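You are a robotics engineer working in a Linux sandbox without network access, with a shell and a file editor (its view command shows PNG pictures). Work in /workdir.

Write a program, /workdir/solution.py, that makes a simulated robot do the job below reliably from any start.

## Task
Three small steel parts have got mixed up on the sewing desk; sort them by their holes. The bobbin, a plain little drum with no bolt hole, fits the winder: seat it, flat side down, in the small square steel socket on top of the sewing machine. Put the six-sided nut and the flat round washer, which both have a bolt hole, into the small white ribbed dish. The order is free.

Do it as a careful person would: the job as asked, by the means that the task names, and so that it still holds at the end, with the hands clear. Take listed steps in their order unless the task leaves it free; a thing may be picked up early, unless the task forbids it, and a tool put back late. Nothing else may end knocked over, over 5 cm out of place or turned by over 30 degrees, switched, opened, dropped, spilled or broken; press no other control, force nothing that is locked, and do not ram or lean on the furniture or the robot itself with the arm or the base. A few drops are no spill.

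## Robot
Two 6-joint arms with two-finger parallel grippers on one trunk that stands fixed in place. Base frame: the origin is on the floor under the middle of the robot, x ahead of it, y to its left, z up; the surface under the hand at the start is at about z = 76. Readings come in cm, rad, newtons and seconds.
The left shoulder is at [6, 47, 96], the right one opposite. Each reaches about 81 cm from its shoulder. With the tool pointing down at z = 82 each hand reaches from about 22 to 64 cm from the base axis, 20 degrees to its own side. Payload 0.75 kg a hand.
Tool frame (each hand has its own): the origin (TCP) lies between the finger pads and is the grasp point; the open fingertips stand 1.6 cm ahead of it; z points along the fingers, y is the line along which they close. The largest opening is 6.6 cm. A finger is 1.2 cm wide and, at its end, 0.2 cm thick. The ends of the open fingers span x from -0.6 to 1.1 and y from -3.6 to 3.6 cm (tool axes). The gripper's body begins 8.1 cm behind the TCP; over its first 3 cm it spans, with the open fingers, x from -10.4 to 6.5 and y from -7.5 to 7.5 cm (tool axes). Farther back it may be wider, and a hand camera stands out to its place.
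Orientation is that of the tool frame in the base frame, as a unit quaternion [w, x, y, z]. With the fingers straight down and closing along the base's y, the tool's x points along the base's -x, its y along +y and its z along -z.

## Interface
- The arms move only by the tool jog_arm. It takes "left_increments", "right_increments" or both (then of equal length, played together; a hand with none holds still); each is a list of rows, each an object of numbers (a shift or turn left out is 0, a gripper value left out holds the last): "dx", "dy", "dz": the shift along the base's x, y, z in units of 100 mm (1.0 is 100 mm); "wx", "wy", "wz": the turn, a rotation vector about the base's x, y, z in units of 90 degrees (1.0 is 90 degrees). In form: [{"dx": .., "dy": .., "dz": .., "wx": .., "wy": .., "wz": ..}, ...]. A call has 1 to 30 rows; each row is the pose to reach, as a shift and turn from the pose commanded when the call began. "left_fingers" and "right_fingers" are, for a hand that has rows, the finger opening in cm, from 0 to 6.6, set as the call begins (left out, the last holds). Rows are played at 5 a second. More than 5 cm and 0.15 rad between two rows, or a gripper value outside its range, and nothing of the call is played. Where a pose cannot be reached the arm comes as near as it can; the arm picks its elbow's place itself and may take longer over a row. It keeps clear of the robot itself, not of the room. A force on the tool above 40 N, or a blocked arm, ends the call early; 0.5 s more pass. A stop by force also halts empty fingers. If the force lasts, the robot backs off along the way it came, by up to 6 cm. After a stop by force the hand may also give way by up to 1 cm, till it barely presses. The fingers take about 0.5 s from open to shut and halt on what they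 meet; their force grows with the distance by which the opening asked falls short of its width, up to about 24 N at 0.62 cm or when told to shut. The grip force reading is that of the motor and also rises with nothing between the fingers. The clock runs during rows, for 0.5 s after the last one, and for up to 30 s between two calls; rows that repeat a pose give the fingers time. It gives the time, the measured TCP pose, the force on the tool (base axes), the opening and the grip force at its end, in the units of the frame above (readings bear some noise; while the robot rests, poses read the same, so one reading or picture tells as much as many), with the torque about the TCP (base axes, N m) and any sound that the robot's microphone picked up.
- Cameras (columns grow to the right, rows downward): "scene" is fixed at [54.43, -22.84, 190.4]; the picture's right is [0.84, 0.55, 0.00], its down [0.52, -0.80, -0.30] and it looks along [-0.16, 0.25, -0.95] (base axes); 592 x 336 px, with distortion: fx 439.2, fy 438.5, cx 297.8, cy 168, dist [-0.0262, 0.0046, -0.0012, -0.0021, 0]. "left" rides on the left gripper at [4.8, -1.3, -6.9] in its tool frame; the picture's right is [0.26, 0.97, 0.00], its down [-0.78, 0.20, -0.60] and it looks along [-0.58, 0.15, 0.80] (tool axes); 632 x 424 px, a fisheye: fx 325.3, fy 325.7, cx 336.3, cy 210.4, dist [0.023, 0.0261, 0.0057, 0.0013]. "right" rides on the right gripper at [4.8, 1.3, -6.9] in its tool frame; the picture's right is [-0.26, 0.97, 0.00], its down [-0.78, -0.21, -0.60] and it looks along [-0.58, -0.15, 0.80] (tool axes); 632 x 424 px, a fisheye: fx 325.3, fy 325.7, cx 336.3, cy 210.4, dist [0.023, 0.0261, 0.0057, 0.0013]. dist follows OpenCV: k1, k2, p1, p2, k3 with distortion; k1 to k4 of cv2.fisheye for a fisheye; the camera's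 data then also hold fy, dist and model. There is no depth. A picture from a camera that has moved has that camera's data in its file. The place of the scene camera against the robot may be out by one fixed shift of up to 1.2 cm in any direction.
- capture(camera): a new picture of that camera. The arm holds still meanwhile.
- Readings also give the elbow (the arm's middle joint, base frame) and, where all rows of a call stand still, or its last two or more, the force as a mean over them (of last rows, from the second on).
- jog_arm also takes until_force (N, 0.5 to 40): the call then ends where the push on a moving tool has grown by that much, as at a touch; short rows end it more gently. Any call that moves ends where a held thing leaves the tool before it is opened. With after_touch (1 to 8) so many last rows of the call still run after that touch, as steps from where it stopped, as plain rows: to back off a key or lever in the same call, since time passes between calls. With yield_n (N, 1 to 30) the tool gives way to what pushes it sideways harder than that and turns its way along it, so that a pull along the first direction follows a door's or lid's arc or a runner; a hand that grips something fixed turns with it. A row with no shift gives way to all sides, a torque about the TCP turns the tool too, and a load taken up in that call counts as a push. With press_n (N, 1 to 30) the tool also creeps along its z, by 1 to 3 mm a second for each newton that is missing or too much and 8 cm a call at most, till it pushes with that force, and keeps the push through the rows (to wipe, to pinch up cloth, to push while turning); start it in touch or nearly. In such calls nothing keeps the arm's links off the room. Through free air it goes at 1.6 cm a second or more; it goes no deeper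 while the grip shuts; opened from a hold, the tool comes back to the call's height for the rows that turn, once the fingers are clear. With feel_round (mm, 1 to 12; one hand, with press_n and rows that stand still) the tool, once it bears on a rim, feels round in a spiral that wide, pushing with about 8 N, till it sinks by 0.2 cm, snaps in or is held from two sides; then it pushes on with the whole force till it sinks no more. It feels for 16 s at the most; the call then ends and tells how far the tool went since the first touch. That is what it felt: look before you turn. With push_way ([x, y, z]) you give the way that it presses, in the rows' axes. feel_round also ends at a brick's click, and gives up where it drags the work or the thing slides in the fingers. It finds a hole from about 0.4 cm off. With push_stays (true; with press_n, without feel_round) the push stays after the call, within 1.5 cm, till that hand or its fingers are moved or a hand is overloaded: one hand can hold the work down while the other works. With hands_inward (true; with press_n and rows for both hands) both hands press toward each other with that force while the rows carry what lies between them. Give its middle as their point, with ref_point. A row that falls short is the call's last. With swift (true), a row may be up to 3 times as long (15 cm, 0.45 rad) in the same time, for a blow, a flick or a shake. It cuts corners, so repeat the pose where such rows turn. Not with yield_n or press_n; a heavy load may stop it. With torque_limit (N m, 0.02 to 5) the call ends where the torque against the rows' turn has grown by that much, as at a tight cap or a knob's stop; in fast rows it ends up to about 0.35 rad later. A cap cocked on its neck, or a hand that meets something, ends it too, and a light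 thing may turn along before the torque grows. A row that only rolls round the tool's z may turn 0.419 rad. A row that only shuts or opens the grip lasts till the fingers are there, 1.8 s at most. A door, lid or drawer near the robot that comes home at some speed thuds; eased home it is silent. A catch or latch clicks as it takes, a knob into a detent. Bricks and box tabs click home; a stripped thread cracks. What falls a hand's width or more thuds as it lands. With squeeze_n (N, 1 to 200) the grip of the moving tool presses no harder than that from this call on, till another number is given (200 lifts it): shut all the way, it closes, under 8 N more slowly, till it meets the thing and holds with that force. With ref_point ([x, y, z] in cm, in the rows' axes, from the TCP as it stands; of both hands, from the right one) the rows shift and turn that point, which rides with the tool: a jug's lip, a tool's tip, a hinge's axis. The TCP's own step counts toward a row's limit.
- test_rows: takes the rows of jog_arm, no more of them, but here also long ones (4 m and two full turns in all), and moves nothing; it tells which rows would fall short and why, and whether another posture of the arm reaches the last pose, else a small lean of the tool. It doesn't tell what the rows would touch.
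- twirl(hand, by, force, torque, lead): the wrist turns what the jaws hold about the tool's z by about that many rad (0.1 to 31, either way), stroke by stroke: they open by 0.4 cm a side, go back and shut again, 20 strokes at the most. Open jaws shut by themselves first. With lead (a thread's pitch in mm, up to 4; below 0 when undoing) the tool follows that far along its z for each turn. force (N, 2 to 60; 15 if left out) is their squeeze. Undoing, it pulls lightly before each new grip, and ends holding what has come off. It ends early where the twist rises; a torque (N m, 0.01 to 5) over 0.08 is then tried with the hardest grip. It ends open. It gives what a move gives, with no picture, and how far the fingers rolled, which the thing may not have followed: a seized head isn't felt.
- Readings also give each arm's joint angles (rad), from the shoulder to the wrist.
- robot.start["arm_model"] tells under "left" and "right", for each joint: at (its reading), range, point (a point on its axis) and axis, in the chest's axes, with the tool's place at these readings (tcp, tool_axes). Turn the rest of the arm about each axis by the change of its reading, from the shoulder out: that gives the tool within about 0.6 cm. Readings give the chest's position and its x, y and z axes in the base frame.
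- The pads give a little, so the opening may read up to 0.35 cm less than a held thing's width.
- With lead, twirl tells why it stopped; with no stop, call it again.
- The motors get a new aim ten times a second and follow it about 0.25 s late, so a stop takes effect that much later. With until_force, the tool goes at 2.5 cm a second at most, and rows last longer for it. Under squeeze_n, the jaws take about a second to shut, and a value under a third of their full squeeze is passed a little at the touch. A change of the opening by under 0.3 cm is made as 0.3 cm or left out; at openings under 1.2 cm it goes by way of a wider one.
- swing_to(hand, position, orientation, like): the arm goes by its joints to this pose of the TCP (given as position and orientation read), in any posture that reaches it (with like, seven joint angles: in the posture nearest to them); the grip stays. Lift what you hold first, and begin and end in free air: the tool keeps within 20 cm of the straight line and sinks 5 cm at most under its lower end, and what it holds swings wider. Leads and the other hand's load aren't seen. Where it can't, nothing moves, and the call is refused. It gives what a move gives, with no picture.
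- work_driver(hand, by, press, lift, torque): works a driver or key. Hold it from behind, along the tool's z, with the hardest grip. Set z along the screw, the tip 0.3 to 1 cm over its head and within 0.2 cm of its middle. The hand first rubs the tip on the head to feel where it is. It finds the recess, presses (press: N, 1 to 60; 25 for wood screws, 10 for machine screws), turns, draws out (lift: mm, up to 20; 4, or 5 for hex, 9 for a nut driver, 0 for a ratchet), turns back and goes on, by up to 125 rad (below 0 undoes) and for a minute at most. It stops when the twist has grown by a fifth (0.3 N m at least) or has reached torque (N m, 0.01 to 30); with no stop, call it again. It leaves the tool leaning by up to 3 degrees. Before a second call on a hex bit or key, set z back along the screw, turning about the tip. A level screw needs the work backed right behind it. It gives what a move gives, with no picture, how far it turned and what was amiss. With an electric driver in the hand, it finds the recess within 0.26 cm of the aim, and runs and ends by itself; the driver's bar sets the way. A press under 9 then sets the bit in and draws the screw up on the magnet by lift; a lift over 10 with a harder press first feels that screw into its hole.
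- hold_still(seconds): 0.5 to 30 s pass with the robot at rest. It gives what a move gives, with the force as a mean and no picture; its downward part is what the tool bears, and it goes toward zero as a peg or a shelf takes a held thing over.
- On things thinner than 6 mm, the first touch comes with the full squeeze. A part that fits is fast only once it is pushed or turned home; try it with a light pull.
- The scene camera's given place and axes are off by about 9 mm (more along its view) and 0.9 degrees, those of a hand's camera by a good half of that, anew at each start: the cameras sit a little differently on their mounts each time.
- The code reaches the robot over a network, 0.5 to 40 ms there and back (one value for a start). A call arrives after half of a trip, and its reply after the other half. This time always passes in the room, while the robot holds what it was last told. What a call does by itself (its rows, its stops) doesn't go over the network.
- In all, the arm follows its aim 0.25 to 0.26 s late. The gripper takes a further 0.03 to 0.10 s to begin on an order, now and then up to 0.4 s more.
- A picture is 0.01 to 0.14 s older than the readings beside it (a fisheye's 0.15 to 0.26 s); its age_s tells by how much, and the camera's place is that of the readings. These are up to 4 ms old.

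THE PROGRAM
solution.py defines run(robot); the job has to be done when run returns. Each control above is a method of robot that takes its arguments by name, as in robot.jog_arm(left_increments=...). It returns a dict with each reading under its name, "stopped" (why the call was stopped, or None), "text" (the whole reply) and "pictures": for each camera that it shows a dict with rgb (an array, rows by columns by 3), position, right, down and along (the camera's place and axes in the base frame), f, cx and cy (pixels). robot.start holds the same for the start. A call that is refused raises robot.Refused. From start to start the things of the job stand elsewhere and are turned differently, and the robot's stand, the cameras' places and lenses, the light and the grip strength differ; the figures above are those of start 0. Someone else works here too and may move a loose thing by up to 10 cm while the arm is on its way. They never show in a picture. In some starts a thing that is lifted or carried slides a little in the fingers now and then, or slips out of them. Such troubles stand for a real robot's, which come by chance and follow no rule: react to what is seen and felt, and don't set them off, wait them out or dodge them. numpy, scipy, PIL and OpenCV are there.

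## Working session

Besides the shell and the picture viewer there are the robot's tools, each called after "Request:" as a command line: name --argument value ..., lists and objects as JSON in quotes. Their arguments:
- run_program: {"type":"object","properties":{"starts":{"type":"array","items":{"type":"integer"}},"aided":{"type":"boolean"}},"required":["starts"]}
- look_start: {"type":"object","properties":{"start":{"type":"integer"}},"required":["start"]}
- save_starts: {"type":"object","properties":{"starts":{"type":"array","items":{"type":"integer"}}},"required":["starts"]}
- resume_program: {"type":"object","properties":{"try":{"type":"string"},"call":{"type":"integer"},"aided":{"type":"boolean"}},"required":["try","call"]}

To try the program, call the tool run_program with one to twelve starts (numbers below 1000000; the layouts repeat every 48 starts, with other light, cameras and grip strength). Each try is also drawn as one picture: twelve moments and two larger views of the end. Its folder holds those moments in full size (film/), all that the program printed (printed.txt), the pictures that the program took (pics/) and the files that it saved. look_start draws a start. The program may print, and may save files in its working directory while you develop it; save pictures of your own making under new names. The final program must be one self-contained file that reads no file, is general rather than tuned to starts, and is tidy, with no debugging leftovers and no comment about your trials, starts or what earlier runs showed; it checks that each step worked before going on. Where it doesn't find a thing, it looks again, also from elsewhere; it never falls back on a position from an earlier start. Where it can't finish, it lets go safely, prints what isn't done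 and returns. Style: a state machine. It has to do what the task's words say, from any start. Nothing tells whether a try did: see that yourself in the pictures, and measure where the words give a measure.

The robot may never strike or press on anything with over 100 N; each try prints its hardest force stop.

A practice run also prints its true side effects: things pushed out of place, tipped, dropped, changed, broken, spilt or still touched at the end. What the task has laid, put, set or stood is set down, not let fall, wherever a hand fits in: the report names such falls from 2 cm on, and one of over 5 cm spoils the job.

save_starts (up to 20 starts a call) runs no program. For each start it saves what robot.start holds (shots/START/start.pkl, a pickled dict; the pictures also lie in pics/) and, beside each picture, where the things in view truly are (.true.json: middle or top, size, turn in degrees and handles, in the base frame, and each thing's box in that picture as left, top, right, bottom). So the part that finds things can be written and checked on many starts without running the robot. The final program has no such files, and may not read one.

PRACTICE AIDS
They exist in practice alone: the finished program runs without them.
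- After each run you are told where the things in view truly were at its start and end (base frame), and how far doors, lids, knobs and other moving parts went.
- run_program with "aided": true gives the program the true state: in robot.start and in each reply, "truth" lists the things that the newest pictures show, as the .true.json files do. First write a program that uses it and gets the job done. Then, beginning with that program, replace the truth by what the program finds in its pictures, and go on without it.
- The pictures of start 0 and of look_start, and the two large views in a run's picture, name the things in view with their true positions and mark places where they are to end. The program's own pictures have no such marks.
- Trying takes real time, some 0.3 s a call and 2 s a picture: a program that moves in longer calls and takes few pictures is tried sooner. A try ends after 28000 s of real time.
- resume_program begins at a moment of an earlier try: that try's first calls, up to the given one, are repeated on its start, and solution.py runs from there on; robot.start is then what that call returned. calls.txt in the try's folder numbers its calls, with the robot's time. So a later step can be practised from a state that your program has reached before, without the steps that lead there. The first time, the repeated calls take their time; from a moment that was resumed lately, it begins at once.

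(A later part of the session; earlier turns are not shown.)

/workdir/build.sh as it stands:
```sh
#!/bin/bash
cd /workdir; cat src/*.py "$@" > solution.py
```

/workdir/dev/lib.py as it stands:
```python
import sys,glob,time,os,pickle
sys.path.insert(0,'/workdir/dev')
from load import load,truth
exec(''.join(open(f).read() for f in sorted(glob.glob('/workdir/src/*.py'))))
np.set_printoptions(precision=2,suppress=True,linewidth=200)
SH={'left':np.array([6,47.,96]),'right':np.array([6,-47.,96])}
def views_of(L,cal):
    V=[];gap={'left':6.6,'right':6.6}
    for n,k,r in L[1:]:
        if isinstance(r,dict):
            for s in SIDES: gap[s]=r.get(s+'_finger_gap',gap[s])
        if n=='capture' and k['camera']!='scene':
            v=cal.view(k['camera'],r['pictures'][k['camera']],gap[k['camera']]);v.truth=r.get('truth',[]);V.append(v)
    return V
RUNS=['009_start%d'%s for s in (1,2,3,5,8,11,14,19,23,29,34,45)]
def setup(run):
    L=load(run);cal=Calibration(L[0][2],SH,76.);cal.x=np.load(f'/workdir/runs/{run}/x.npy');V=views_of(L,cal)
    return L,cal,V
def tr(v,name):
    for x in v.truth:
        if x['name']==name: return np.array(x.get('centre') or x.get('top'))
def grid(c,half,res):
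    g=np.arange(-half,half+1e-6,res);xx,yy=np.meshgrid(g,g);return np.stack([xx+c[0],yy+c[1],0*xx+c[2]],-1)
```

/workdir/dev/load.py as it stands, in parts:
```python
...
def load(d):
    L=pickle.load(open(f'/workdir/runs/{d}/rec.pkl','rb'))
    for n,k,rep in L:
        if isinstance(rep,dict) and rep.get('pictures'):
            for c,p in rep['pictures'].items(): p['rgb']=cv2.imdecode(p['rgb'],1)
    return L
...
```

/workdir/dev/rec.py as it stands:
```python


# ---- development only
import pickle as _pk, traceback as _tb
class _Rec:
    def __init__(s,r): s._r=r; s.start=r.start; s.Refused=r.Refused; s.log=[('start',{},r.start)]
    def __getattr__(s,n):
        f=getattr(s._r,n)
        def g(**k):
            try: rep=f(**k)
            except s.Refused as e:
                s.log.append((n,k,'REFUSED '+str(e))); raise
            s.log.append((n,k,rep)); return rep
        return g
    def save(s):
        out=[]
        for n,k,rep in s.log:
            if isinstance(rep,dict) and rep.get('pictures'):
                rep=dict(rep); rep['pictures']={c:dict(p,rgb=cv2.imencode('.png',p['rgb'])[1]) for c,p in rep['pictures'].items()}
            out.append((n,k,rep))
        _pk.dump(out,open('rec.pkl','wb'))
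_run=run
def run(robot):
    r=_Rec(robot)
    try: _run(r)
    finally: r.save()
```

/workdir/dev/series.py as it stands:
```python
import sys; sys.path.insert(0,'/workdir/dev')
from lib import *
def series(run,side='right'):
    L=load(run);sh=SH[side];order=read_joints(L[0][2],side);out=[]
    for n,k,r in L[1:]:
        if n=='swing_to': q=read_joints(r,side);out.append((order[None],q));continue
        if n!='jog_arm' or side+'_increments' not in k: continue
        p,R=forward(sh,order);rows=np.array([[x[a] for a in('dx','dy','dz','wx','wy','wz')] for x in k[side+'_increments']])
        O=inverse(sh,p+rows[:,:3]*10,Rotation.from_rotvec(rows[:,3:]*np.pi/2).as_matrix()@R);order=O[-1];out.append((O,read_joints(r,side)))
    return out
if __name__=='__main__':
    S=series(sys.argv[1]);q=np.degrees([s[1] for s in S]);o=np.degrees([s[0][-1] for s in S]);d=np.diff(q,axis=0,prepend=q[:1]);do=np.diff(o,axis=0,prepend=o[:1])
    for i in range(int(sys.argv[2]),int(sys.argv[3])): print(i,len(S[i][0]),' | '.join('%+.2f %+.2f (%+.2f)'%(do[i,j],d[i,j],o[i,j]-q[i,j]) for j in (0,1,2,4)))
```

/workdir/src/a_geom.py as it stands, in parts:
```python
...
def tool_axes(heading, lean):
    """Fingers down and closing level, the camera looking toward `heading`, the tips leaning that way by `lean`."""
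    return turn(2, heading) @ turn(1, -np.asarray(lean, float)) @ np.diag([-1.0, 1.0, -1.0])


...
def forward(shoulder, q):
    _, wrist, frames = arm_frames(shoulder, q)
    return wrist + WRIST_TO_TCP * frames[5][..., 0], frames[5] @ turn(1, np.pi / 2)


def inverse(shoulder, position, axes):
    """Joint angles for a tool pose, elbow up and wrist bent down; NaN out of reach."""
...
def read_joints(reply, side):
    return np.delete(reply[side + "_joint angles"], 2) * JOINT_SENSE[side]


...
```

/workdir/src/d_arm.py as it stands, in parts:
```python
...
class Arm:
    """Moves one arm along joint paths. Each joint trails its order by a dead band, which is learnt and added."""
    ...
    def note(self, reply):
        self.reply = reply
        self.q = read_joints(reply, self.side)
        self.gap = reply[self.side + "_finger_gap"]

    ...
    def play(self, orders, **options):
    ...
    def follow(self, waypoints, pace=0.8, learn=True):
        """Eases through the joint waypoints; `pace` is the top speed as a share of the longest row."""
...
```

```bash
cd /workdir; cat > dev/layouts.py <<'E'
import json,pickle,numpy as np
def things(s):
    out={}
    for c in ('scene','left','right'):
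        for x in json.load(open(f'/workdir/shots/{s}/pics/000_{c}.true.json'))['things']:
            k=x['name'];p=x.get('centre') or x.get('top')
            if not any(np.allclose(p,y.get('centre') or y.get('top'),atol=.3) for y in out.get(k,[])): out.setdefault(k,[]).append(x)
    return out
if __name__=='__main__':
    allk={}
    for s in range(48):
        T=things(s);o='%2d'%s
        for n in ('bobbin winder seat','bobbin','hex nut','flat washer','ramekin'):
            x=T.get(n)
            o+=' | '+(' %5.1f %5.1f'%tuple((x[0].get('centre') or x[0].get('top'))[:2]) if x else '     ?     ?')
        S=T.get('bobbin winder seat')
        for k,v in T.items():
            if k in ('bobbin winder seat','bobbin','hex nut','flat washer','ramekin'): continue
            allk.setdefault(k,v[0])
            for x in v:
                p=x.get('centre') or x.get('top')
                if -45<p[1]<45 and p[0]<70: o+=' %s(%.0f,%.0f)'%(k[:9],p[0],p[1])
        print(o)
    for k,v in allk.items(): print(k,{a:b for a,b in v.items() if a not in('name','box')})
E
python dev/layouts.py
```

```text
 0 |   52.2   8.0 |   35.4  12.0 |   35.1   3.8 |   44.1  -2.0 |   48.8 -13.0 sewing ma(49,33) flat batt(38,-34) flat batt(38,-30)
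 1 |   52.2   8.0 |   26.4  10.4 |   31.5  -4.8 |   27.8 -17.1 |   49.0 -16.7 sewing ma(49,33) flat batt(38,-34) flat batt(38,-30)
 2 |   47.2  13.0 |   36.8   0.0 |   37.4   4.7 |   26.5 -12.8 |   39.9 -12.1 sewing ma(44,38) sewing ma(51,10) sewing ma(49,6) sewing ma(49,25) sewing ma(42,12)
 3 |   47.2  13.0 |   25.4   2.2 |   32.4 -13.8 |   33.7  -9.6 |   44.7  -5.9 sewing ma(44,38) sewing ma(49,25) battery c(47,-40) flat batt(33,-29) flat batt(33,-25) sewing ma(42,12) sewing ma(51,10)
 4 |   47.2  13.0 |   30.8   3.6 |   36.0  -2.5 |   28.9 -17.4 |   43.2 -13.9 sewing ma(44,38) sewing ma(49,25) battery c(47,-40) flat batt(33,-29) sewing ma(42,12) sewing ma(51,10)
 5 |   47.2   8.0 |   22.1   3.2 |   26.0  -2.8 |   25.5 -13.1 |   47.3 -11.6 sewing ma(44,33) sewing ma(51,4) sewing ma(49,1) sewing ma(42,8) sewing ma(49,20)
 6 |   52.2   8.0 |   26.5  -7.1 |   41.0 -13.2 |   35.1 -16.3 |   52.9 -12.5 sewing ma(49,33) sewing ma(56,4) sewing ma(54,1) sewing ma(47,8)
 7 |   52.2   8.0 |   42.5  -5.1 |   26.9  -5.7 |   36.2 -24.4 |   50.5  -9.1 sewing ma(49,33) sewing ma(56,4) sewing ma(54,1) sewing ma(47,8)
 8 |   47.2   8.0 |   30.4   9.0 |   35.3  -0.9 |   27.8  -3.1 |   42.0 -15.6 flat batt(33,-34) flat batt(33,-30) sewing ma(49,20)
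 9 |   52.2   8.0 |   43.5  -5.0 |   26.9  -8.6 |   36.7 -21.1 |   52.5 -12.0 sewing ma(49,33) sewing ma(56,4) sewing ma(54,1) sewing ma(47,8)
10 |   52.2   8.0 |   30.6  15.1 |   35.1  -1.9 |   42.6  -0.4 |   51.1 -10.8 flat batt(38,-34) flat batt(38,-30)
11 |   52.2   8.0 |   36.7  11.2 |   27.6  -1.6 |   40.3 -20.9 |   38.2 -11.1 sewing ma(49,33) sewing ma(56,4) sewing ma(54,1) sewing ma(47,8)
12 |   52.2   8.0 |   40.0  12.4 |   38.3   4.8 |   35.3   0.3 |   40.6 -10.5 sewing ma(49,33) flat batt(38,-34) flat batt(38,-30)
13 |   57.2   8.0 |   33.9  13.3 |   33.1   1.1 |   43.1 -11.0 |   53.9 -16.7 sewing ma(61,4) sewing ma(59,1) sewing ma(52,8)
14 |   47.2   8.0 |   34.9  -0.7 |   35.3 -11.1 |   29.6 -13.8 |   45.5 -12.7 sewing ma(44,33) sewing ma(51,4) sewing ma(49,1) sewing ma(42,8) sewing ma(49,20)
15 |   57.2   8.0 |   40.5  11.3 |   45.4   8.2 |   52.3 -22.2 |   45.4 -12.8 flat batt(43,-34) flat batt(43,-30)
16 |   47.2  13.0 |   31.6  22.2 |   34.4  -2.7 |   38.1 -16.2 |   48.5 -10.3 sewing ma(44,38) sewing ma(49,25) battery c(47,-40) flat batt(33,-29) flat batt(33,-25) sewing ma(42,12) sewing ma(51,10)
17 |   47.2   8.0 |   31.8   0.0 |   27.9   0.2 |   25.0  -6.5 |   44.8 -21.3 sewing ma(44,33) flat batt(33,-34) flat batt(33,-30) sewing ma(49,20)
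18 |   52.2  13.0 |   40.3  11.6 |   28.2   1.9 |   33.6 -15.9 |   51.5 -15.4 sewing ma(49,38) sewing ma(54,25) flat batt(38,-29)
19 |   52.2   8.0 |   27.8   8.1 |   37.6  -8.6 |   27.9  -3.0 |   49.3  -5.3 flat batt(38,-34) flat batt(38,-30)
20 |   47.2   8.0 |   23.6   3.8 |   30.1 -17.2 |   37.7  -7.1 |   47.1 -18.9 sewing ma(44,33) sewing ma(51,4) sewing ma(49,1) sewing ma(42,8) sewing ma(49,20)
21 |   57.2  13.0 |   31.9  10.0 |   44.0   9.2 |   42.3  -9.4 |   55.1 -10.3 sewing ma(54,38)
22 |   52.2   8.0 |   42.8  17.4 |   34.0   7.9 |   44.0  -7.1 |   46.4 -20.1 sewing ma(49,33) flat batt(38,-34) flat batt(38,-30)
23 |   47.2  13.0 |   32.8  17.1 |   31.0   5.1 |   36.0 -13.9 |   48.1  -0.9 sewing ma(44,38) sewing ma(49,25) battery c(47,-40) flat batt(33,-29) flat batt(33,-25) sewing ma(42,12) sewing ma(51,10)
24 |   47.2   8.0 |   34.1  -3.5 |   27.1   1.2 |   24.7 -11.8 |   43.3  -5.6 flat batt(33,-34) flat batt(33,-30) sewing ma(49,20)
25 |   57.2  13.0 |   38.2  22.3 |   36.9  13.4 |   43.9  -5.9 |   55.1  -8.7 sewing ma(52,12) sewing ma(61,10) sewing ma(59,6) sewing ma(54,38) sewing ma(59,25) flat batt(43,-29)
26 |   47.2   8.0 |   34.5  -5.5 |   37.4 -12.0 |   24.5 -16.6 |   45.3 -18.1 sewing ma(44,33) sewing ma(51,4) sewing ma(49,1) sewing ma(42,8) sewing ma(49,20)
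27 |   52.2   8.0 |   34.4  -6.1 |   36.6 -17.3 |   41.1  -0.2 |   52.0 -12.8 sewing ma(49,33) flat batt(38,-34) flat batt(38,-30)
28 |   52.2   8.0 |   37.0  17.9 |   36.8   0.2 |   42.0 -15.6 |   50.6 -20.4 sewing ma(49,33) flat batt(38,-34) flat batt(38,-30)
29 |   52.2   8.0 |   38.6  11.5 |   30.3  -2.2 |   38.4 -13.4 |   52.2  -9.7 sewing ma(56,4) sewing ma(54,1) sewing ma(47,8)
30 |   52.2   8.0 |   34.9  16.6 |   26.5 -14.2 |   31.1  -0.6 |   51.5  -4.4 sewing ma(49,33) flat batt(38,-34) flat batt(38,-30)
31 |   52.2  13.0 |   33.8   2.5 |   41.6   7.4 |   38.1  -2.1 |   54.8 -14.6 sewing ma(49,38) sewing ma(54,25) flat batt(38,-29)
32 |   47.2   8.0 |   22.3   4.3 |   26.2   2.8 |   31.7   1.5 |   48.6  -6.5 flat batt(33,-34) flat batt(33,-30) sewing ma(49,20)
33 |   57.2   8.0 |   37.6   1.7 |   45.9   5.2 |   42.5 -21.8 |   53.0 -18.5 sewing ma(54,33) sewing ma(61,4) sewing ma(59,1) sewing ma(52,8)
34 |   47.2  13.0 |   33.3   3.0 |   29.4  -1.5 |   27.7 -14.3 |   43.0 -12.8 sewing ma(44,38) sewing ma(49,25) battery c(47,-40) flat batt(33,-29) flat batt(33,-25) sewing ma(42,12) sewing ma(51,10)
35 |   52.2  13.0 |   39.9  -0.4 |   32.4  -9.7 |   27.6  -1.0 |   51.9 -15.7 sewing ma(49,38) sewing ma(56,10) sewing ma(54,6) sewing ma(54,25) sewing ma(47,12)
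36 |   47.2  13.0 |   38.4  17.1 |   38.1  -5.7 |   41.7 -12.7 |   48.4  -3.2 sewing ma(44,38) sewing ma(49,25) battery c(47,-40) flat batt(33,-29) flat batt(33,-25) sewing ma(42,12) sewing ma(51,10)
37 |   47.2   8.0 |   34.0   5.1 |   22.7   2.4 |   43.9 -16.3 |   45.5  -6.1 sewing ma(44,33) flat batt(33,-34) flat batt(33,-30) sewing ma(49,20)
38 |   52.2  18.0 |   27.8  11.0 |   43.0   7.3 |   27.4   2.1 |   43.5  -7.0 sewing ma(56,14) sewing ma(47,18) sewing ma(54,11) sewing ma(54,30) sewing ma(45,16)
39 |   57.2   8.0 |   32.4  12.8 |   32.2  -2.3 |   38.9 -24.1 |   57.9 -19.9 sewing ma(54,33) flat batt(43,-34) flat batt(43,-30)
40 |   49.6 -31.2 |   36.1 -32.5 |   39.3 -27.6 |   28.4 -36.8 |   29.8 -48.9 sewing ma(46,-38) sewing ma(46,-28) sewing ma(43,-28) sewing ma(50,-36)
41 |   52.2   8.0 |   41.0   2.1 |   27.3   6.8 |   33.7  -2.9 |   49.4 -19.6 flat batt(38,-34) flat batt(38,-30)
42 |   57.2   8.0 |   47.7  12.1 |   33.1   1.3 |   42.9 -13.5 |   57.6 -11.7 flat batt(43,-34) flat batt(43,-30)
43 |   52.2   8.0 |   39.5  11.2 |   36.6   5.8 |   41.4 -13.8 |   50.6 -16.9 flat batt(38,-34) flat batt(38,-30)
44 |   52.2   8.0 |   40.5  13.6 |   36.9 -15.2 |   28.0  -8.9 |   49.6 -17.2 sewing ma(49,33) flat batt(38,-34) flat batt(38,-30)
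45 |   52.2   8.0 |   29.6   4.4 |   38.0 -10.0 |   32.9 -25.4 |   51.8 -10.4 sewing ma(49,33) sewing ma(56,4) sewing ma(54,1) sewing ma(47,8)
46 |   47.2  13.0 |   25.8  16.5 |   32.4 -12.0 |   34.4   1.3 |   43.9  -1.4 sewing ma(51,10) sewing ma(42,12) sewing ma(49,6) sewing ma(44,38) sewing ma(49,25) battery c(47,-40) flat batt(33,-29) flat batt(33,-25) sewing ma(40,11)
47 |   52.2   8.0 |   30.0   4.0 |   37.7 -13.2 |   27.9  -6.7 |   50.3 -12.8 sewing ma(49,33) sewing ma(56,4) sewing ma(54,1) sewing ma(47,8)
sewing machine run button {'centre': [48.8, 33.0, 93.0], 'handles': [[48.6, 33.0, 93.0]], 'moves': 'slides', 'axis': [1.0, 0.0, 0.0], 'now': -0.0, 'shut_open': [0.0, 0.3]}
thread spool {'centre': [38.0, 50.0, 78.2], 'size': [3.2, 3.0, 4.5], 'yaw': -90.0, 'tilt': 0, 'foot_top_z': [76.0, 80.5]}
flat battery {'centre': [38.0, -34.0, 76.7], 'size': [1.4, 5.1, 1.4], 'yaw': -90.0, 'tilt': 0, 'foot_top_z': [76.0, 77.4]}
battery charger {'centre': [52.0, -45.0, 77.7], 'size': [9.0, 12.0, 3.4], 'yaw': -90.0, 'tilt': 0, 'foot_top_z': [76.0, 79.4]}
sewing machine winder lever {'centre': [50.9, 9.5, 102.7], 'handles': [[50.9, 9.5, 102.9]], 'moves': 'slides', 'axis': [1.0, 0.0, 0.0], 'now': 0.0, 'shut_open': [0.0, 1.2]}
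sewing machine handwheel {'centre': [49.0, 5.8, 96.0], 'moves': 'turns', 'axis': [0.0, -1.0, 0.0], 'pivot': [49.0, 7.0, 96.0], 'now': 0.0, 'shut_open': [0.0, 360.0]}
sewing machine {'centre': [49.0, 25.0, 91.5], 'size': [36.0, 16.0, 31.0], 'yaw': -90.0, 'tilt': 0, 'foot_top_z': [76.0, 107.0]}
sewing machine stitch dial {'centre': [42.0, 12.5, 92.0], 'handles': [[41.3, 12.5, 92.0]], 'moves': 'turns', 'axis': [1.0, 0.0, 0.0], 'pivot': [42.8, 12.5, 92.0], 'now': 0.0, 'shut_open': [0.0, 180.0]}
blunt pencil {'centre': [35.5, -66.5, 76.4], 'size': [0.8, 15.0, 0.7], 'yaw': -86.0, 'tilt': 0, 'foot_top_z': [76.0, 76.7]}
sewing machine power switch {'centre': [45.2, 16.0, 79.2], 'handles': [[45.1, 16.0, 79.2]], 'moves': 'slides', 'axis': [0.0, 0.0, 1.0], 'now': -0.0, 'shut_open': [0.0, 1.2]}
rubber stamp {'centre': [38.2, -56.6, 79.4], 'size': [5.6, 3.0, 6.8], 'yaw': -135.0, 'tilt': 0, 'foot_top_z': [76.0, 82.8]}
ink pad {'centre': [36.8, -69.3, 76.6], 'size': [10.0, 7.0, 1.3], 'yaw': -135.0, 'tilt': 0, 'foot_top_z': [76.0, 77.3]}
craft chest right top drawer {'centre': [36.9, 76.5, 86.6], 'handles': [[26.9, 66.5, 87.9]], 'moves': 'slides', 'axis': [-0.71, -0.71, 0.0], 'now': 0.0, 'shut_open': [0.0, 21.8]}
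shed key {'centre': [41.0, 73.5, 96.1], 'size': [5.0, 2.3, 0.2], 'yaw': -105.0, 'tilt': 0, 'foot_top_z': [96.0, 96.2]}
coin {'centre': [29.3, 83.8, 96.1], 'size': [2.4, 2.4, 0.2], 'yaw': -115.0, 'tilt': 0, 'foot_top_z': [96.0, 96.2]}
craft chest right sixth drawer {'centre': [36.9, 76.5, 74.3], 'handles': [[26.9, 66.5, 75.6]], 'moves': 'slides', 'axis': [-0.71, -0.71, 0.0], 'now': 0.0, 'shut_open': [0.0, 21.8]}
```

```bash
cd /workdir; cat > dev/exp2.py <<'E'


def run(robot):
    side='right';sh=np.array([6,-47.,96]);arm=Arm(robot,side,sh)
    p,R=forward(sh,arm.q);x,y,z,w=Rotation.from_matrix(R).as_quat()
    r=robot.swing_to(hand=side,position=[float(a) for a in p],orientation=[float(w),float(x),float(y),float(z)],like=list(arm.reply[side+'_joint angles']))
    arm.order=arm.q.copy();arm.note(r)
    R=tool_axes(np.radians(28),np.radians(20));c=np.array([48,-24,100.])
    arm.follow([inverse(sh,c,R)])
    for j in (0,1,2,4):
        for s in (1,-1):
            e=np.zeros(6);e[j]=np.radians(s)
            arm.play([arm.order+e*1.5,arm.order+e*3,arm.order+e*3])
            for k in range(10):
                arm.play([arm.order+e*0.05]*3)
    for k in range(4): robot.hold_still(seconds=1.0)
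E
./build.sh dev/exp2.py dev/rec.py
```

```text
(no output)
```

Request:
run_program --starts '[3]'

```text
start 3: the program ran to its end; ended at 110 s after 94 calls; force stops 0; side effects: none; picture: runs/011_start3/film.png
truly, at the start (base frame, cm): bobbin middle [25.4, 2.2, 76.6], turned 143.0 degrees; bobbin winder seat top [47.2, 13.0, 102.0], turned -90.0 degrees; hex nut middle [32.4, -13.8, 76.4], turned 33.0 degrees; ramekin middle [44.7, -5.9, 78.3], turned -103.0 degrees; flat washer middle [33.7, -9.6, 76.1], turned 42.0 degrees; sewing machine run button middle [43.8, 38.0, 93.0], slid to -0.0 (shut 0.0, open 0.3); thread spool middle [33.0, 55.0, 78.2], turned -90.0 degrees; sewing machine middle [49.0, 25.0, 91.5], turned -90.0 degrees; battery charger middle [47.0, -40.0, 77.7], turned -90.0 degrees; flat battery middle [33.0, -29.0, 76.7], turned -90.0 degrees; sewing machine stitch dial middle [42.0, 12.5, 92.0], turned to 0.0 degrees (shut 0.0, open 180.0); blunt pencil middle [35.5, -66.5, 76.4], turned -86.0 degrees; sewing machine winder lever middle [50.9, 9.5, 102.7], slid to 0.0 (shut 0.0, open 1.2); flat battery middle [33.0, -25.0, 76.7], turned -82.0 degrees
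truly, at the end (base frame, cm): bobbin middle [25.4, 2.2, 76.6], turned 143.0 degrees; bobbin winder seat top [47.2, 13.0, 102.0], turned -90.0 degrees; hex nut middle [32.4, -13.8, 76.4], turned 33.0 degrees; ramekin middle [44.7, -5.9, 78.3], turned -103.0 degrees; flat washer middle [33.7, -9.6, 76.1], turned 42.0 degrees; rubber stamp middle [57.0, -13.0, 79.4], turned -90.0 degrees; flat battery middle [33.0, -25.0, 76.7], turned -82.0 degrees; battery charger middle [47.0, -40.0, 77.7], turned -90.0 degrees; flat battery middle [33.0, -29.0, 76.7], turned -90.0 degrees; ink pad middle [65.0, -23.0, 76.6], turned -90.0 degrees; sewing machine run button middle [43.8, 38.0, 93.0], slid to -0.0 (shut 0.0, open 0.3); sewing machine handwheel middle [49.0, 5.8, 96.0], turned to 0.0 degrees (shut 0.0, open 360.0); battery charger cord middle [70.0, -35.0, 77.8]; sewing machine winder lever middle [50.9, 9.5, 102.7], slid to 0.0 (shut 0.0, open 1.2); battery charger plug middle [82.8, -35.0, 90.0], turned -90.0 degrees; sewing machine stitch dial middle [42.0, 12.5, 92.0], turned to 0.0 degrees (shut 0.0, open 180.0)
truly, parts that move: sewing machine run button slides from 0 (shut) to 3 (open) mm: -0 at the start, -0 to -0 on the way, -0 at the end; sewing machine stitch dial turns from 0 (shut) to 180 (open) degrees: 0 at the start, 0 to 0 on the way, 0 at the end; sewing machine winder lever slides from 0 (shut) to 12 (open) mm: 0 at the start, 0 to 0 on the way, 0 at the end; sewing machine handwheel turns from 0 (shut) to 360 (open) degrees: 0 at the start, 0 to 0 on the way, 0 at the end
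```

```bash
cd /workdir/dev; cat > t11.py <<'E'
from series import *
L=load('011_start3');S=series('011_start3');sh=SH['right']
R=[r for n,k,r in L[1:] if n in('swing_to','jog_arm')]
def tau(r):
    q=read_joints(r,'right');p,M=forward(sh,q);J=np.zeros((6,6))
    for j in range(6):
        d=np.zeros(6);d[j]=1e-5;p2,M2=forward(sh,q+d);J[:3,j]=(p2-p)/1e-3;J[3:,j]=Rotation.from_matrix(M2@M.T).as_rotvec()/1e-5
    return J.T@np.r_[r['right_force'],r['right_ft_torque']]
i=2
for j in (0,1,2,4):
  for s in (1,-1):
    o=np.degrees([S[k][0][-1] for k in range(i,i+11)]);q=np.degrees([S[k][1] for k in range(i,i+11)]);t=np.array([tau(R[k]) for k in range(i,i+11)])
    print(j,s,'lag',(o-q)[:,j],'\n     tau',t[:,j],'others',np.ptp(q,axis=0));i+=11
print(R[5]['text']); print(R[5]['right_joint angles'])
E
python t11.py
```

```text
0 1 lag [-0.    0.05  0.04 -0.03  0.02  0.07  0.01  0.    0.05  0.1   0.15] 
     tau [-0.21 -0.18 -0.08 -0.36 -0.1   0.25  0.18 -0.11 -0.07 -0.25 -0.03] others [0.34 0.06 0.23 0.23 0.11 0.4 ]
0 -1 lag [-0.27 -0.32 -0.26 -0.31 -0.3  -0.35 -0.4  -0.33 -0.27 -0.32 -0.37] 
     tau [ 0.22  0.63  0.54  0.11 -0.27  0.58  0.41  0.1   0.11  0.46  0.09] others [0.4  0.11 0.11 0.17 0.   0.23]
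1 1 lag [-0.62 -0.57 -0.52 -0.47 -0.42 -0.37 -0.5  -0.45 -0.4  -0.35 -0.3 ] 
     tau [ 1.1  -0.13  0.53  0.03 -0.83 -1.23  1.52  0.99 -0.98 -1.3  -1.01] others [0.23 0.17 0.   0.11 0.29 0.17]
1 -1 lag [-1.92 -1.97 -2.02 -2.07 -2.12 -2.17 -2.22 -2.27 -2.32 -2.26 -2.31] 
     tau [-0.67  1.25  1.23  2.23  2.7   3.36  3.52  3.79  4.01  2.87  3.42] others [0.11 0.11 0.4  0.11 0.63 0.11]
2 1 lag [-0.03 -0.09 -0.04  0.01  0.06  0.11  0.04  0.09 -0.14 -0.09 -0.04] 
     tau [-5.59 -4.83 -2.39 -5.11 -5.35 -5.37 -5.3  -5.19 -5.44 -4.35 -0.96] others [0.   0.11 0.52 0.17 0.29 0.11]
2 -1 lag [-0.58 -0.52 -0.45 -0.33 -0.38 -0.43 -0.48 -0.53 -0.58 -0.63 -0.56] 
     tau [ 3.45  3.38  3.38  3.29 -1.46  2.2   1.27  2.83  3.1   2.54  3.01] others [0.   0.   0.52 0.   0.29 0.  ]
4 1 lag [-0.07 -0.02  0.03  0.08  0.13  0.18  0.23  0.22  0.27 -0.19 -0.14] 
     tau [-0.27 -1.2  -0.17 -1.25 -0.88 -0.94 -0.89 -1.07  0.07  1.01 -0.32] others [0.23 0.   0.29 0.52 0.57 0.23]
4 -1 lag [-0.33 -0.38 -0.43 -0.37 -0.42 -0.47 -0.52 -0.57 -0.16 -0.21 -0.26] 
     tau [-0.48 -0.56 -0.46 -0.09 -0.17  0.59  0.11  1.22 -1.97 -1.9  -1.82] others [0.11 0.   0.   0.06 0.57 0.11]
time: 9.9
left_position: [30.01, 47.06, 115.75]
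left_orientation: [-0.004, 0.0, 1.0, 0.0]
left_force: [-2.0, 0.4, -1.7]
left_mean force: [-1.47, 0.52, -1.47]
left_ft_torque: [-0.06, 0.11, -0.02]
left_finger_gap: 6.61
left_gripper_force: 0.1
left_joint angles: [-0.002, -0.337, 0.0, 1.588, 0.0, 1.899, -0.003]
left_elbow: [1.71, 47.0, 126.29]
right_position: [46.83, -21.53, 99.51]
right_orientation: [0.165, -0.264, 0.949, 0.043]
right_force: [-10.7, -7.6, -4.1]
right_mean force: [-12.06, -8.51, -5.07]
right_ft_torque: [0.24, -0.21, 0.02]
right_finger_gap: 6.61
right_gripper_force: 0.1
right_joint angles: [0.562, 0.208, 0.0, 1.559, -0.014, 1.035, 0.026]
right_elbow: [16.2, -40.59, 124.1]
right joints allow a turn about the tool's z of: [2.967, -2.967]
chest position: [-0.0, -0.01, 96.01]
chest axes: [[1.0, 0.0, 0.0], [0.0, 1.0, 0.0], [0.0, 0.0, 1.0]]
[0.562, 0.208, 0.0, 1.559, -0.014, 1.035, 0.026]
```

```bash
cd /workdir/dev; cat >> t11.py <<'E'
print('----')
for k in list(range(13,24))+list(range(68,79)):
    r=R[k];q=read_joints(r,'right');p,M=forward(sh,q)
    print(k,np.degrees(S[k][0][-1]-q),tau(r),'fk-read',p-r['right_position'],'cmd-read',forward(sh,S[k][0][-1])[0]-r['right_position'],r['left_joint angles'][1])
for n,k,r in L[-4:]: print(n,r['right_joint angles'],r['right_position'],r['right_force'])
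E
python t11.py | sed -n '/----/,$p'
```

```text
----
13 [-0.27 -0.47 -0.45  0.17 -0.32 -0.06] [0.22 0.77 3.6  0.2  2.25 0.06] fk-read [ 0.01 -0.03 -0.  ] cmd-read [ 0.32 -0.05  0.72] -0.337
14 [-0.32 -0.47 -0.45  0.17 -0.32 -0.06] [0.63 0.55 3.53 0.34 2.28 0.08] fk-read [-0.01  0.01 -0.  ] cmd-read [ 0.33 -0.05  0.72] -0.337
15 [-0.26 -0.47 -0.45  0.17 -0.32  0.05] [0.54 1.08 3.64 0.29 2.13 0.05] fk-read [-0.   -0.    0.01] cmd-read [ 0.31 -0.01  0.73] -0.337
16 [-0.31 -0.47 -0.45  0.17 -0.32  0.05] [0.11 0.66 3.19 0.09 2.   0.04] fk-read [-0.   -0.    0.01] cmd-read [ 0.33 -0.05  0.73] -0.337
17 [-0.3  -0.47 -0.45  0.35 -0.32 -0.18] [-0.27  0.91  4.09 -0.02  2.48  0.  ] fk-read [-0.01 -0.03  0.02] cmd-read [ 0.29 -0.03  0.74] -0.337
18 [-0.35 -0.47 -0.34  0.35 -0.32 -0.18] [0.58 1.25 5.5  0.32 3.23 0.01] fk-read [-0.01  0.01  0.04] cmd-read [ 0.27 -0.05  0.69] -0.337
19 [-0.4  -0.59 -0.34  0.35 -0.32 -0.18] [ 0.41  0.79  4.75  0.18  3.17 -0.02] fk-read [-0.03  0.04  0.03] cmd-read [ 0.26 -0.06  0.77] -0.337
20 [-0.33 -0.59 -0.34  0.35 -0.32 -0.18] [ 0.1   1.18  4.9   0.12  3.09 -0.  ] fk-read [-0.01 -0.01  0.03] cmd-read [ 0.26 -0.07  0.77] -0.337
21 [-0.27 -0.59 -0.34  0.35 -0.32 -0.18] [0.11 0.2  2.24 0.11 1.69 0.07] fk-read [-0.01  0.03  0.02] cmd-read [0.23 0.03 0.76] -0.337
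22 [-0.32 -0.59 -0.34  0.35 -0.32 -0.18] [0.46 0.39 2.63 0.19 1.72 0.02] fk-read [-0.01  0.04  0.02] cmd-read [ 0.25 -0.    0.76] -0.337
23 [-0.37 -0.59 -0.34  0.35 -0.32 -0.18] [0.09 0.48 2.62 0.07 1.67 0.04] fk-read [-0.01  0.04  0.02] cmd-read [ 0.27 -0.04  0.76] -0.337
68 [-0.08 -2.19 -0.56  0.17 -0.07  0.22] [-0.17  3.01  1.67  0.02 -0.27 -0.  ] fk-read [-0.04  0.03 -0.07] cmd-read [0.11 0.1  2.09] -0.337
69 [-0.08 -2.19 -0.56  0.17 -0.02  0.22] [-0.42  2.43 -0.1  -0.1  -1.2   0.  ] fk-read [-0.04  0.03 -0.07] cmd-read [0.09 0.09 2.08] -0.337
70 [-0.08 -2.19 -0.56  0.17  0.03  0.22] [ 0.1   2.34  1.08  0.12 -0.17  0.03] fk-read [-0.03  0.01 -0.07] cmd-read [0.09 0.06 2.08] -0.337
71 [-0.08 -2.19 -0.56  0.17  0.08  0.22] [-0.48  1.59 -1.   -0.1  -1.25  0.01] fk-read [-0.03  0.01 -0.07] cmd-read [0.08 0.05 2.07] -0.337
72 [-0.08 -2.19 -0.56  0.17  0.13  0.22] [ 0.11  1.98 -0.21  0.11 -0.88  0.03] fk-read [-0.03  0.01 -0.07] cmd-read [0.06 0.05 2.07] -0.337
73 [-0.08 -2.19 -0.56  0.17  0.18  0.22] [ 0.38  2.44 -0.05  0.19 -0.94  0.01] fk-read [-0.03  0.01 -0.07] cmd-read [0.05 0.04 2.06] -0.337
74 [-0.08 -2.19 -0.56  0.17  0.23  0.22] [-0.    2.16 -0.11  0.04 -0.89  0.  ] fk-read [-0.03  0.01 -0.07] cmd-read [0.03 0.03 2.06] -0.337
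75 [ 0.15 -2.19 -0.56 -0.34  0.22  0.45] [ 0.76  2.65  0.35  0.19 -1.07 -0.03] fk-read [-0.03 -0.01 -0.07] cmd-read [0.02 0.03 2.06] -0.337
76 [ 0.15 -2.19 -0.56 -0.34  0.27  0.45] [ 0.24  2.79  2.02  0.06  0.07 -0.01] fk-read [-0.01 -0.   -0.07] cmd-read [0.02 0.03 2.06] -0.337
77 [ 0.15 -2.19 -0.28 -0.11 -0.19  0.45] [-0.15  3.69  3.82  0.04  1.01  0.04] fk-read [ 0.04 -0.02  0.01] cmd-read [0.07 0.09 2.  ] -0.337
78 [ 0.15 -2.19 -0.28 -0.11 -0.14  0.45] [ 0.    2.29  1.03  0.08 -0.32  0.  ] fk-read [ 0.03 -0.02  0.01] cmd-read [0.04 0.09 1.99] -0.337
hold_still [0.506, 0.239, 0.0, 1.552, -0.009, 1.037, 0.014] [48.37, -23.72, 98.23] [10.0, 6.0, -0.4]
hold_still [0.506, 0.239, 0.0, 1.552, -0.009, 1.037, 0.014] [48.37, -23.72, 98.23] [9.9, 6.5, -1.2]
hold_still [0.506, 0.239, 0.0, 1.552, -0.009, 1.037, 0.014] [48.37, -23.72, 98.23] [9.9, 6.4, -0.5]
hold_still [0.506, 0.239, 0.0, 1.552, -0.009, 1.037, 0.014] [48.37, -23.72, 98.23] [10.3, 5.7, -1.3]
```

```bash
cd /workdir/dev; cat >> t11.py <<'E'
print('====')
for k in list(range(24,46))+list(range(68,90)):
    r=R[k];q=read_joints(r,'right');w,x,y,z=r['right_orientation'];q2=inverse(sh,np.array(r['right_position']),Rotation.from_quat([x,y,z,w]).as_matrix())
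    print(k,'lag j',np.degrees(S[k][0][-1]-q),'lag p',np.degrees(S[k][0][-1]-q2),r['right_position'],r['right_orientation'],r['right_elbow'])
E
python t11.py | sed -n '/====/,$p'
```

```text
====
24 lag j [-0.08 -0.62 -0.45  0.06 -0.15  0.17] lag p [-0.11 -0.53 -0.52  0.1  -0.02  0.05] [48.32, -23.66, 96.93] [0.141, -0.242, 0.959, 0.032] [17.8, -40.39, 123.38]
25 lag j [-0.08 -0.57 -0.45  0.06 -0.15  0.17] lag p [-0.09 -0.49 -0.51  0.1  -0.03  0.07] [48.33, -23.67, 96.93] [0.141, -0.242, 0.959, 0.032] [17.8, -40.39, 123.38]
26 lag j [-0.08 -0.52 -0.45  0.06 -0.15  0.17] lag p [-0.09 -0.44 -0.51  0.1  -0.03  0.07] [48.33, -23.67, 96.93] [0.141, -0.242, 0.959, 0.032] [17.8, -40.39, 123.38]
27 lag j [-0.08 -0.47 -0.45  0.06 -0.15  0.17] lag p [-0.09 -0.39 -0.51  0.1  -0.03  0.07] [48.33, -23.67, 96.93] [0.141, -0.242, 0.959, 0.032] [17.8, -40.39, 123.38]
28 lag j [-0.08 -0.42 -0.45  0.06 -0.03  0.17] lag p [-0.12 -0.36 -0.48  0.14  0.07  0.03] [48.37, -23.64, 96.94] [0.142, -0.242, 0.959, 0.032] [17.8, -40.39, 123.38]
29 lag j [-0.08 -0.37 -0.45  0.06  0.14  0.17] lag p [ 0.   -0.35 -0.4   0.    0.17  0.2 ] [48.46, -23.66, 96.97] [0.143, -0.242, 0.959, 0.033] [17.89, -40.39, 123.4]
30 lag j [ 0.15 -0.5  -0.45 -0.05 -0.15  0.34] lag p [ 0.08 -0.51 -0.39 -0.03 -0.11  0.26] [48.41, -23.75, 96.77] [0.139, -0.242, 0.96, 0.032] [18.01, -40.41, 123.39]
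31 lag j [ 0.15 -0.45 -0.45 -0.05 -0.15  0.34] lag p [ 0.08 -0.46 -0.39 -0.03 -0.11  0.26] [48.41, -23.75, 96.77] [0.139, -0.242, 0.96, 0.032] [18.01, -40.41, 123.39]
32 lag j [ 0.15 -0.4  -0.45 -0.05 -0.15  0.34] lag p [ 0.08 -0.41 -0.39 -0.03 -0.11  0.26] [48.41, -23.75, 96.77] [0.139, -0.242, 0.96, 0.032] [18.01, -40.41, 123.39]
33 lag j [ 0.15 -0.35 -0.45 -0.05 -0.15  0.34] lag p [ 0.08 -0.36 -0.39 -0.03 -0.11  0.26] [48.41, -23.75, 96.77] [0.139, -0.242, 0.96, 0.032] [18.01, -40.41, 123.39]
34 lag j [ 0.15 -0.3  -0.45 -0.05  0.08  0.34] lag p [ 0.06 -0.32 -0.37  0.03 -0.01  0.1 ] [48.45, -23.73, 96.78] [0.14, -0.241, 0.96, 0.032] [18.01, -40.41, 123.39]
35 lag j [ 0.15 -1.92 -0.85 -0.05  0.37  0.34] lag p [ 0.1  -1.89 -0.78 -0.    0.3   0.22] [48.36, -23.81, 97.77] [0.151, -0.241, 0.958, 0.035] [17.39, -40.71, 123.69]
36 lag j [ 0.15 -1.97 -0.85 -0.05  0.37  0.34] lag p [ 0.12 -1.89 -0.88  0.01  0.45  0.34] [48.37, -23.82, 97.77] [0.152, -0.242, 0.958, 0.035] [17.39, -40.71, 123.69]
37 lag j [ 0.15 -2.02 -0.85 -0.05  0.37  0.34] lag p [ 0.12 -1.94 -0.88  0.01  0.45  0.34] [48.37, -23.82, 97.77] [0.152, -0.242, 0.958, 0.035] [17.39, -40.71, 123.69]
38 lag j [ 0.15 -2.07 -0.85 -0.05  0.37  0.34] lag p [ 0.12 -1.96 -0.91  0.01  0.46  0.35] [48.36, -23.83, 97.77] [0.152, -0.242, 0.958, 0.035] [17.39, -40.71, 123.69]
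39 lag j [ 0.15 -2.12 -0.85 -0.05  0.14  0.34] lag p [ 0.09 -2.06 -0.83  0.08  0.17  0.29] [48.31, -23.85, 97.75] [0.15, -0.242, 0.958, 0.034] [17.39, -40.71, 123.69]
40 lag j [ 0.15 -2.17 -0.85 -0.05 -0.03  0.34] lag p [ 0.14 -2.1  -0.82 -0.01 -0.06  0.37] [48.25, -23.9, 97.74] [0.148, -0.242, 0.958, 0.034] [17.39, -40.71, 123.69]
41 lag j [ 0.03 -2.22 -0.56  0.06 -0.26  0.22] lag p [ 0.08 -2.15 -0.51  0.04 -0.26  0.3 ] [48.3, -23.84, 97.91] [0.149, -0.242, 0.958, 0.034] [17.3, -40.7, 123.71]
42 lag j [ 0.03 -2.27 -0.56  0.06 -0.26  0.22] lag p [ 0.08 -2.2  -0.51  0.04 -0.26  0.3 ] [48.3, -23.84, 97.91] [0.149, -0.242, 0.958, 0.034] [17.3, -40.7, 123.71]
43 lag j [ 0.03 -2.32 -0.56  0.06 -0.26  0.22] lag p [ 0.08 -2.25 -0.51  0.04 -0.26  0.3 ] [48.3, -23.84, 97.91] [0.149, -0.242, 0.958, 0.034] [17.3, -40.7, 123.71]
44 lag j [ 0.03 -2.26 -0.45  0.06 -0.03  0.22] lag p [ 0.05 -2.27 -0.54  0.12 -0.05  0.24] [48.35, -23.81, 97.94] [0.151, -0.242, 0.958, 0.034] [17.3, -40.7, 123.71]
45 lag j [ 0.03 -2.31 -0.45  0.06 -0.03  0.22] lag p [ 0.05 -2.32 -0.54  0.12 -0.05  0.24] [48.35, -23.81, 97.94] [0.151, -0.242, 0.958, 0.034] [17.3, -40.7, 123.71]
68 lag j [-0.08 -2.19 -0.56  0.17 -0.07  0.22] lag p [ 0.   -2.1  -0.59  0.11  0.03  0.24] [47.45, -24.26, 97.81] [0.128, -0.243, 0.961, 0.028] [17.28, -40.7, 123.69]
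69 lag j [-0.08 -2.19 -0.56  0.17 -0.02  0.22] lag p [ 0.   -2.1  -0.59  0.11  0.08  0.24] [47.45, -24.26, 97.81] [0.128, -0.243, 0.961, 0.028] [17.28, -40.7, 123.69]
70 lag j [-0.08 -2.19 -0.56  0.17  0.03  0.22] lag p [-0.03 -2.1  -0.58  0.11  0.13  0.21] [47.44, -24.24, 97.81] [0.128, -0.243, 0.961, 0.028] [17.21, -40.69, 123.71]
71 lag j [-0.08 -2.19 -0.56  0.17  0.08  0.22] lag p [-0.03 -2.1  -0.58  0.11  0.18  0.21] [47.44, -24.24, 97.81] [0.128, -0.243, 0.961, 0.028] [17.21, -40.69, 123.71]
72 lag j [-0.08 -2.19 -0.56  0.17  0.13  0.22] lag p [-0.03 -2.1  -0.58  0.11  0.23  0.21] [47.44, -24.24, 97.81] [0.128, -0.243, 0.961, 0.028] [17.21, -40.69, 123.71]
73 lag j [-0.08 -2.19 -0.56  0.17  0.18  0.22] lag p [-0.03 -2.1  -0.58  0.11  0.28  0.21] [47.44, -24.24, 97.81] [0.128, -0.243, 0.961, 0.028] [17.21, -40.69, 123.71]
74 lag j [-0.08 -2.19 -0.56  0.17  0.23  0.22] lag p [-0.03 -2.1  -0.58  0.11  0.33  0.21] [47.44, -24.24, 97.81] [0.128, -0.243, 0.961, 0.028] [17.21, -40.69, 123.71]
75 lag j [ 0.15 -2.19 -0.56 -0.34  0.22  0.45] lag p [ 0.14 -2.1  -0.59 -0.33  0.37  0.43] [47.44, -24.25, 97.8] [0.127, -0.242, 0.961, 0.031] [17.31, -40.8, 123.72]
76 lag j [ 0.15 -2.19 -0.56 -0.34  0.27  0.45] lag p [ 0.16 -2.13 -0.54 -0.36  0.28  0.45] [47.42, -24.26, 97.8] [0.126, -0.242, 0.961, 0.031] [17.31, -40.8, 123.72]
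77 lag j [ 0.15 -2.19 -0.28 -0.11 -0.19  0.45] lag p [ 0.13 -2.12 -0.4  -0.19 -0.11  0.45] [47.36, -24.33, 97.85] [0.124, -0.243, 0.962, 0.029] [17.31, -40.8, 123.72]
78 lag j [ 0.15 -2.19 -0.28 -0.11 -0.14  0.45] lag p [ 0.14 -2.14 -0.37 -0.19 -0.07  0.45] [47.37, -24.33, 97.85] [0.124, -0.243, 0.962, 0.029] [17.31, -40.8, 123.72]
79 lag j [ 0.15 -2.19 -0.28 -0.05 -0.33  0.45] lag p [ 0.14 -2.11 -0.38 -0.14 -0.21  0.43] [48.21, -23.88, 98.14] [0.148, -0.242, 0.958, 0.035] [17.31, -40.8, 123.72]
80 lag j [ 0.15 -2.19 -0.28 -0.05 -0.38  0.45] lag p [ 0.14 -2.13 -0.36 -0.14 -0.27  0.44] [48.22, -23.88, 98.14] [0.148, -0.242, 0.958, 0.035] [17.31, -40.8, 123.72]
81 lag j [ 0.15 -2.19 -0.28 -0.05 -0.43  0.45] lag p [ 0.14 -2.13 -0.36 -0.14 -0.32  0.44] [48.22, -23.88, 98.14] [0.148, -0.242, 0.958, 0.035] [17.31, -40.8, 123.72]
82 lag j [ 0.15 -2.19 -0.28 -0.05 -0.37  0.45] lag p [ 0.14 -2.15 -0.31 -0.14 -0.39  0.43] [48.23, -23.87, 98.15] [0.148, -0.242, 0.958, 0.035] [17.31, -40.8, 123.72]
83 lag j [ 0.15 -2.19 -0.28 -0.05 -0.42  0.45] lag p [ 0.14 -2.15 -0.31 -0.14 -0.44  0.43] [48.23, -23.87, 98.15] [0.148, -0.242, 0.958, 0.035] [17.31, -40.8, 123.72]
84 lag j [ 0.15 -2.19 -0.28 -0.05 -0.47  0.45] lag p [ 0.14 -2.15 -0.31 -0.14 -0.49  0.43] [48.23, -23.87, 98.15] [0.148, -0.242, 0.958, 0.035] [17.31, -40.8, 123.72]
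85 lag j [ 0.15 -2.19 -0.28 -0.05 -0.52  0.45] lag p [ 0.14 -2.15 -0.31 -0.14 -0.54  0.43] [48.23, -23.87, 98.15] [0.148, -0.242, 0.958, 0.035] [17.31, -40.8, 123.72]
86 lag j [ 0.03 -2.19 -0.28 -0.05 -0.57  0.34] lag p [ 0.04 -2.13 -0.28 -0.07 -0.53  0.31] [48.23, -23.8, 98.19] [0.149, -0.242, 0.958, 0.035] [17.31, -40.8, 123.72]
87 lag j [ 0.03 -2.19 -0.28 -0.11 -0.16  0.34] lag p [ 0.09 -2.12 -0.32 -0.21 -0.04  0.43] [48.37, -23.72, 98.23] [0.153, -0.242, 0.957, 0.037] [17.31, -40.8, 123.72]
88 lag j [ 0.03 -2.19 -0.28 -0.11 -0.21  0.34] lag p [ 0.09 -2.12 -0.32 -0.21 -0.09  0.43] [48.37, -23.72, 98.23] [0.153, -0.242, 0.957, 0.037] [17.31, -40.8, 123.72]
89 lag j [ 0.03 -2.19 -0.28 -0.11 -0.26  0.34] lag p [ 0.09 -2.12 -0.32 -0.21 -0.14  0.43] [48.37, -23.72, 98.23] [0.153, -0.242, 0.957, 0.037] [17.31, -40.8, 123.72]
```

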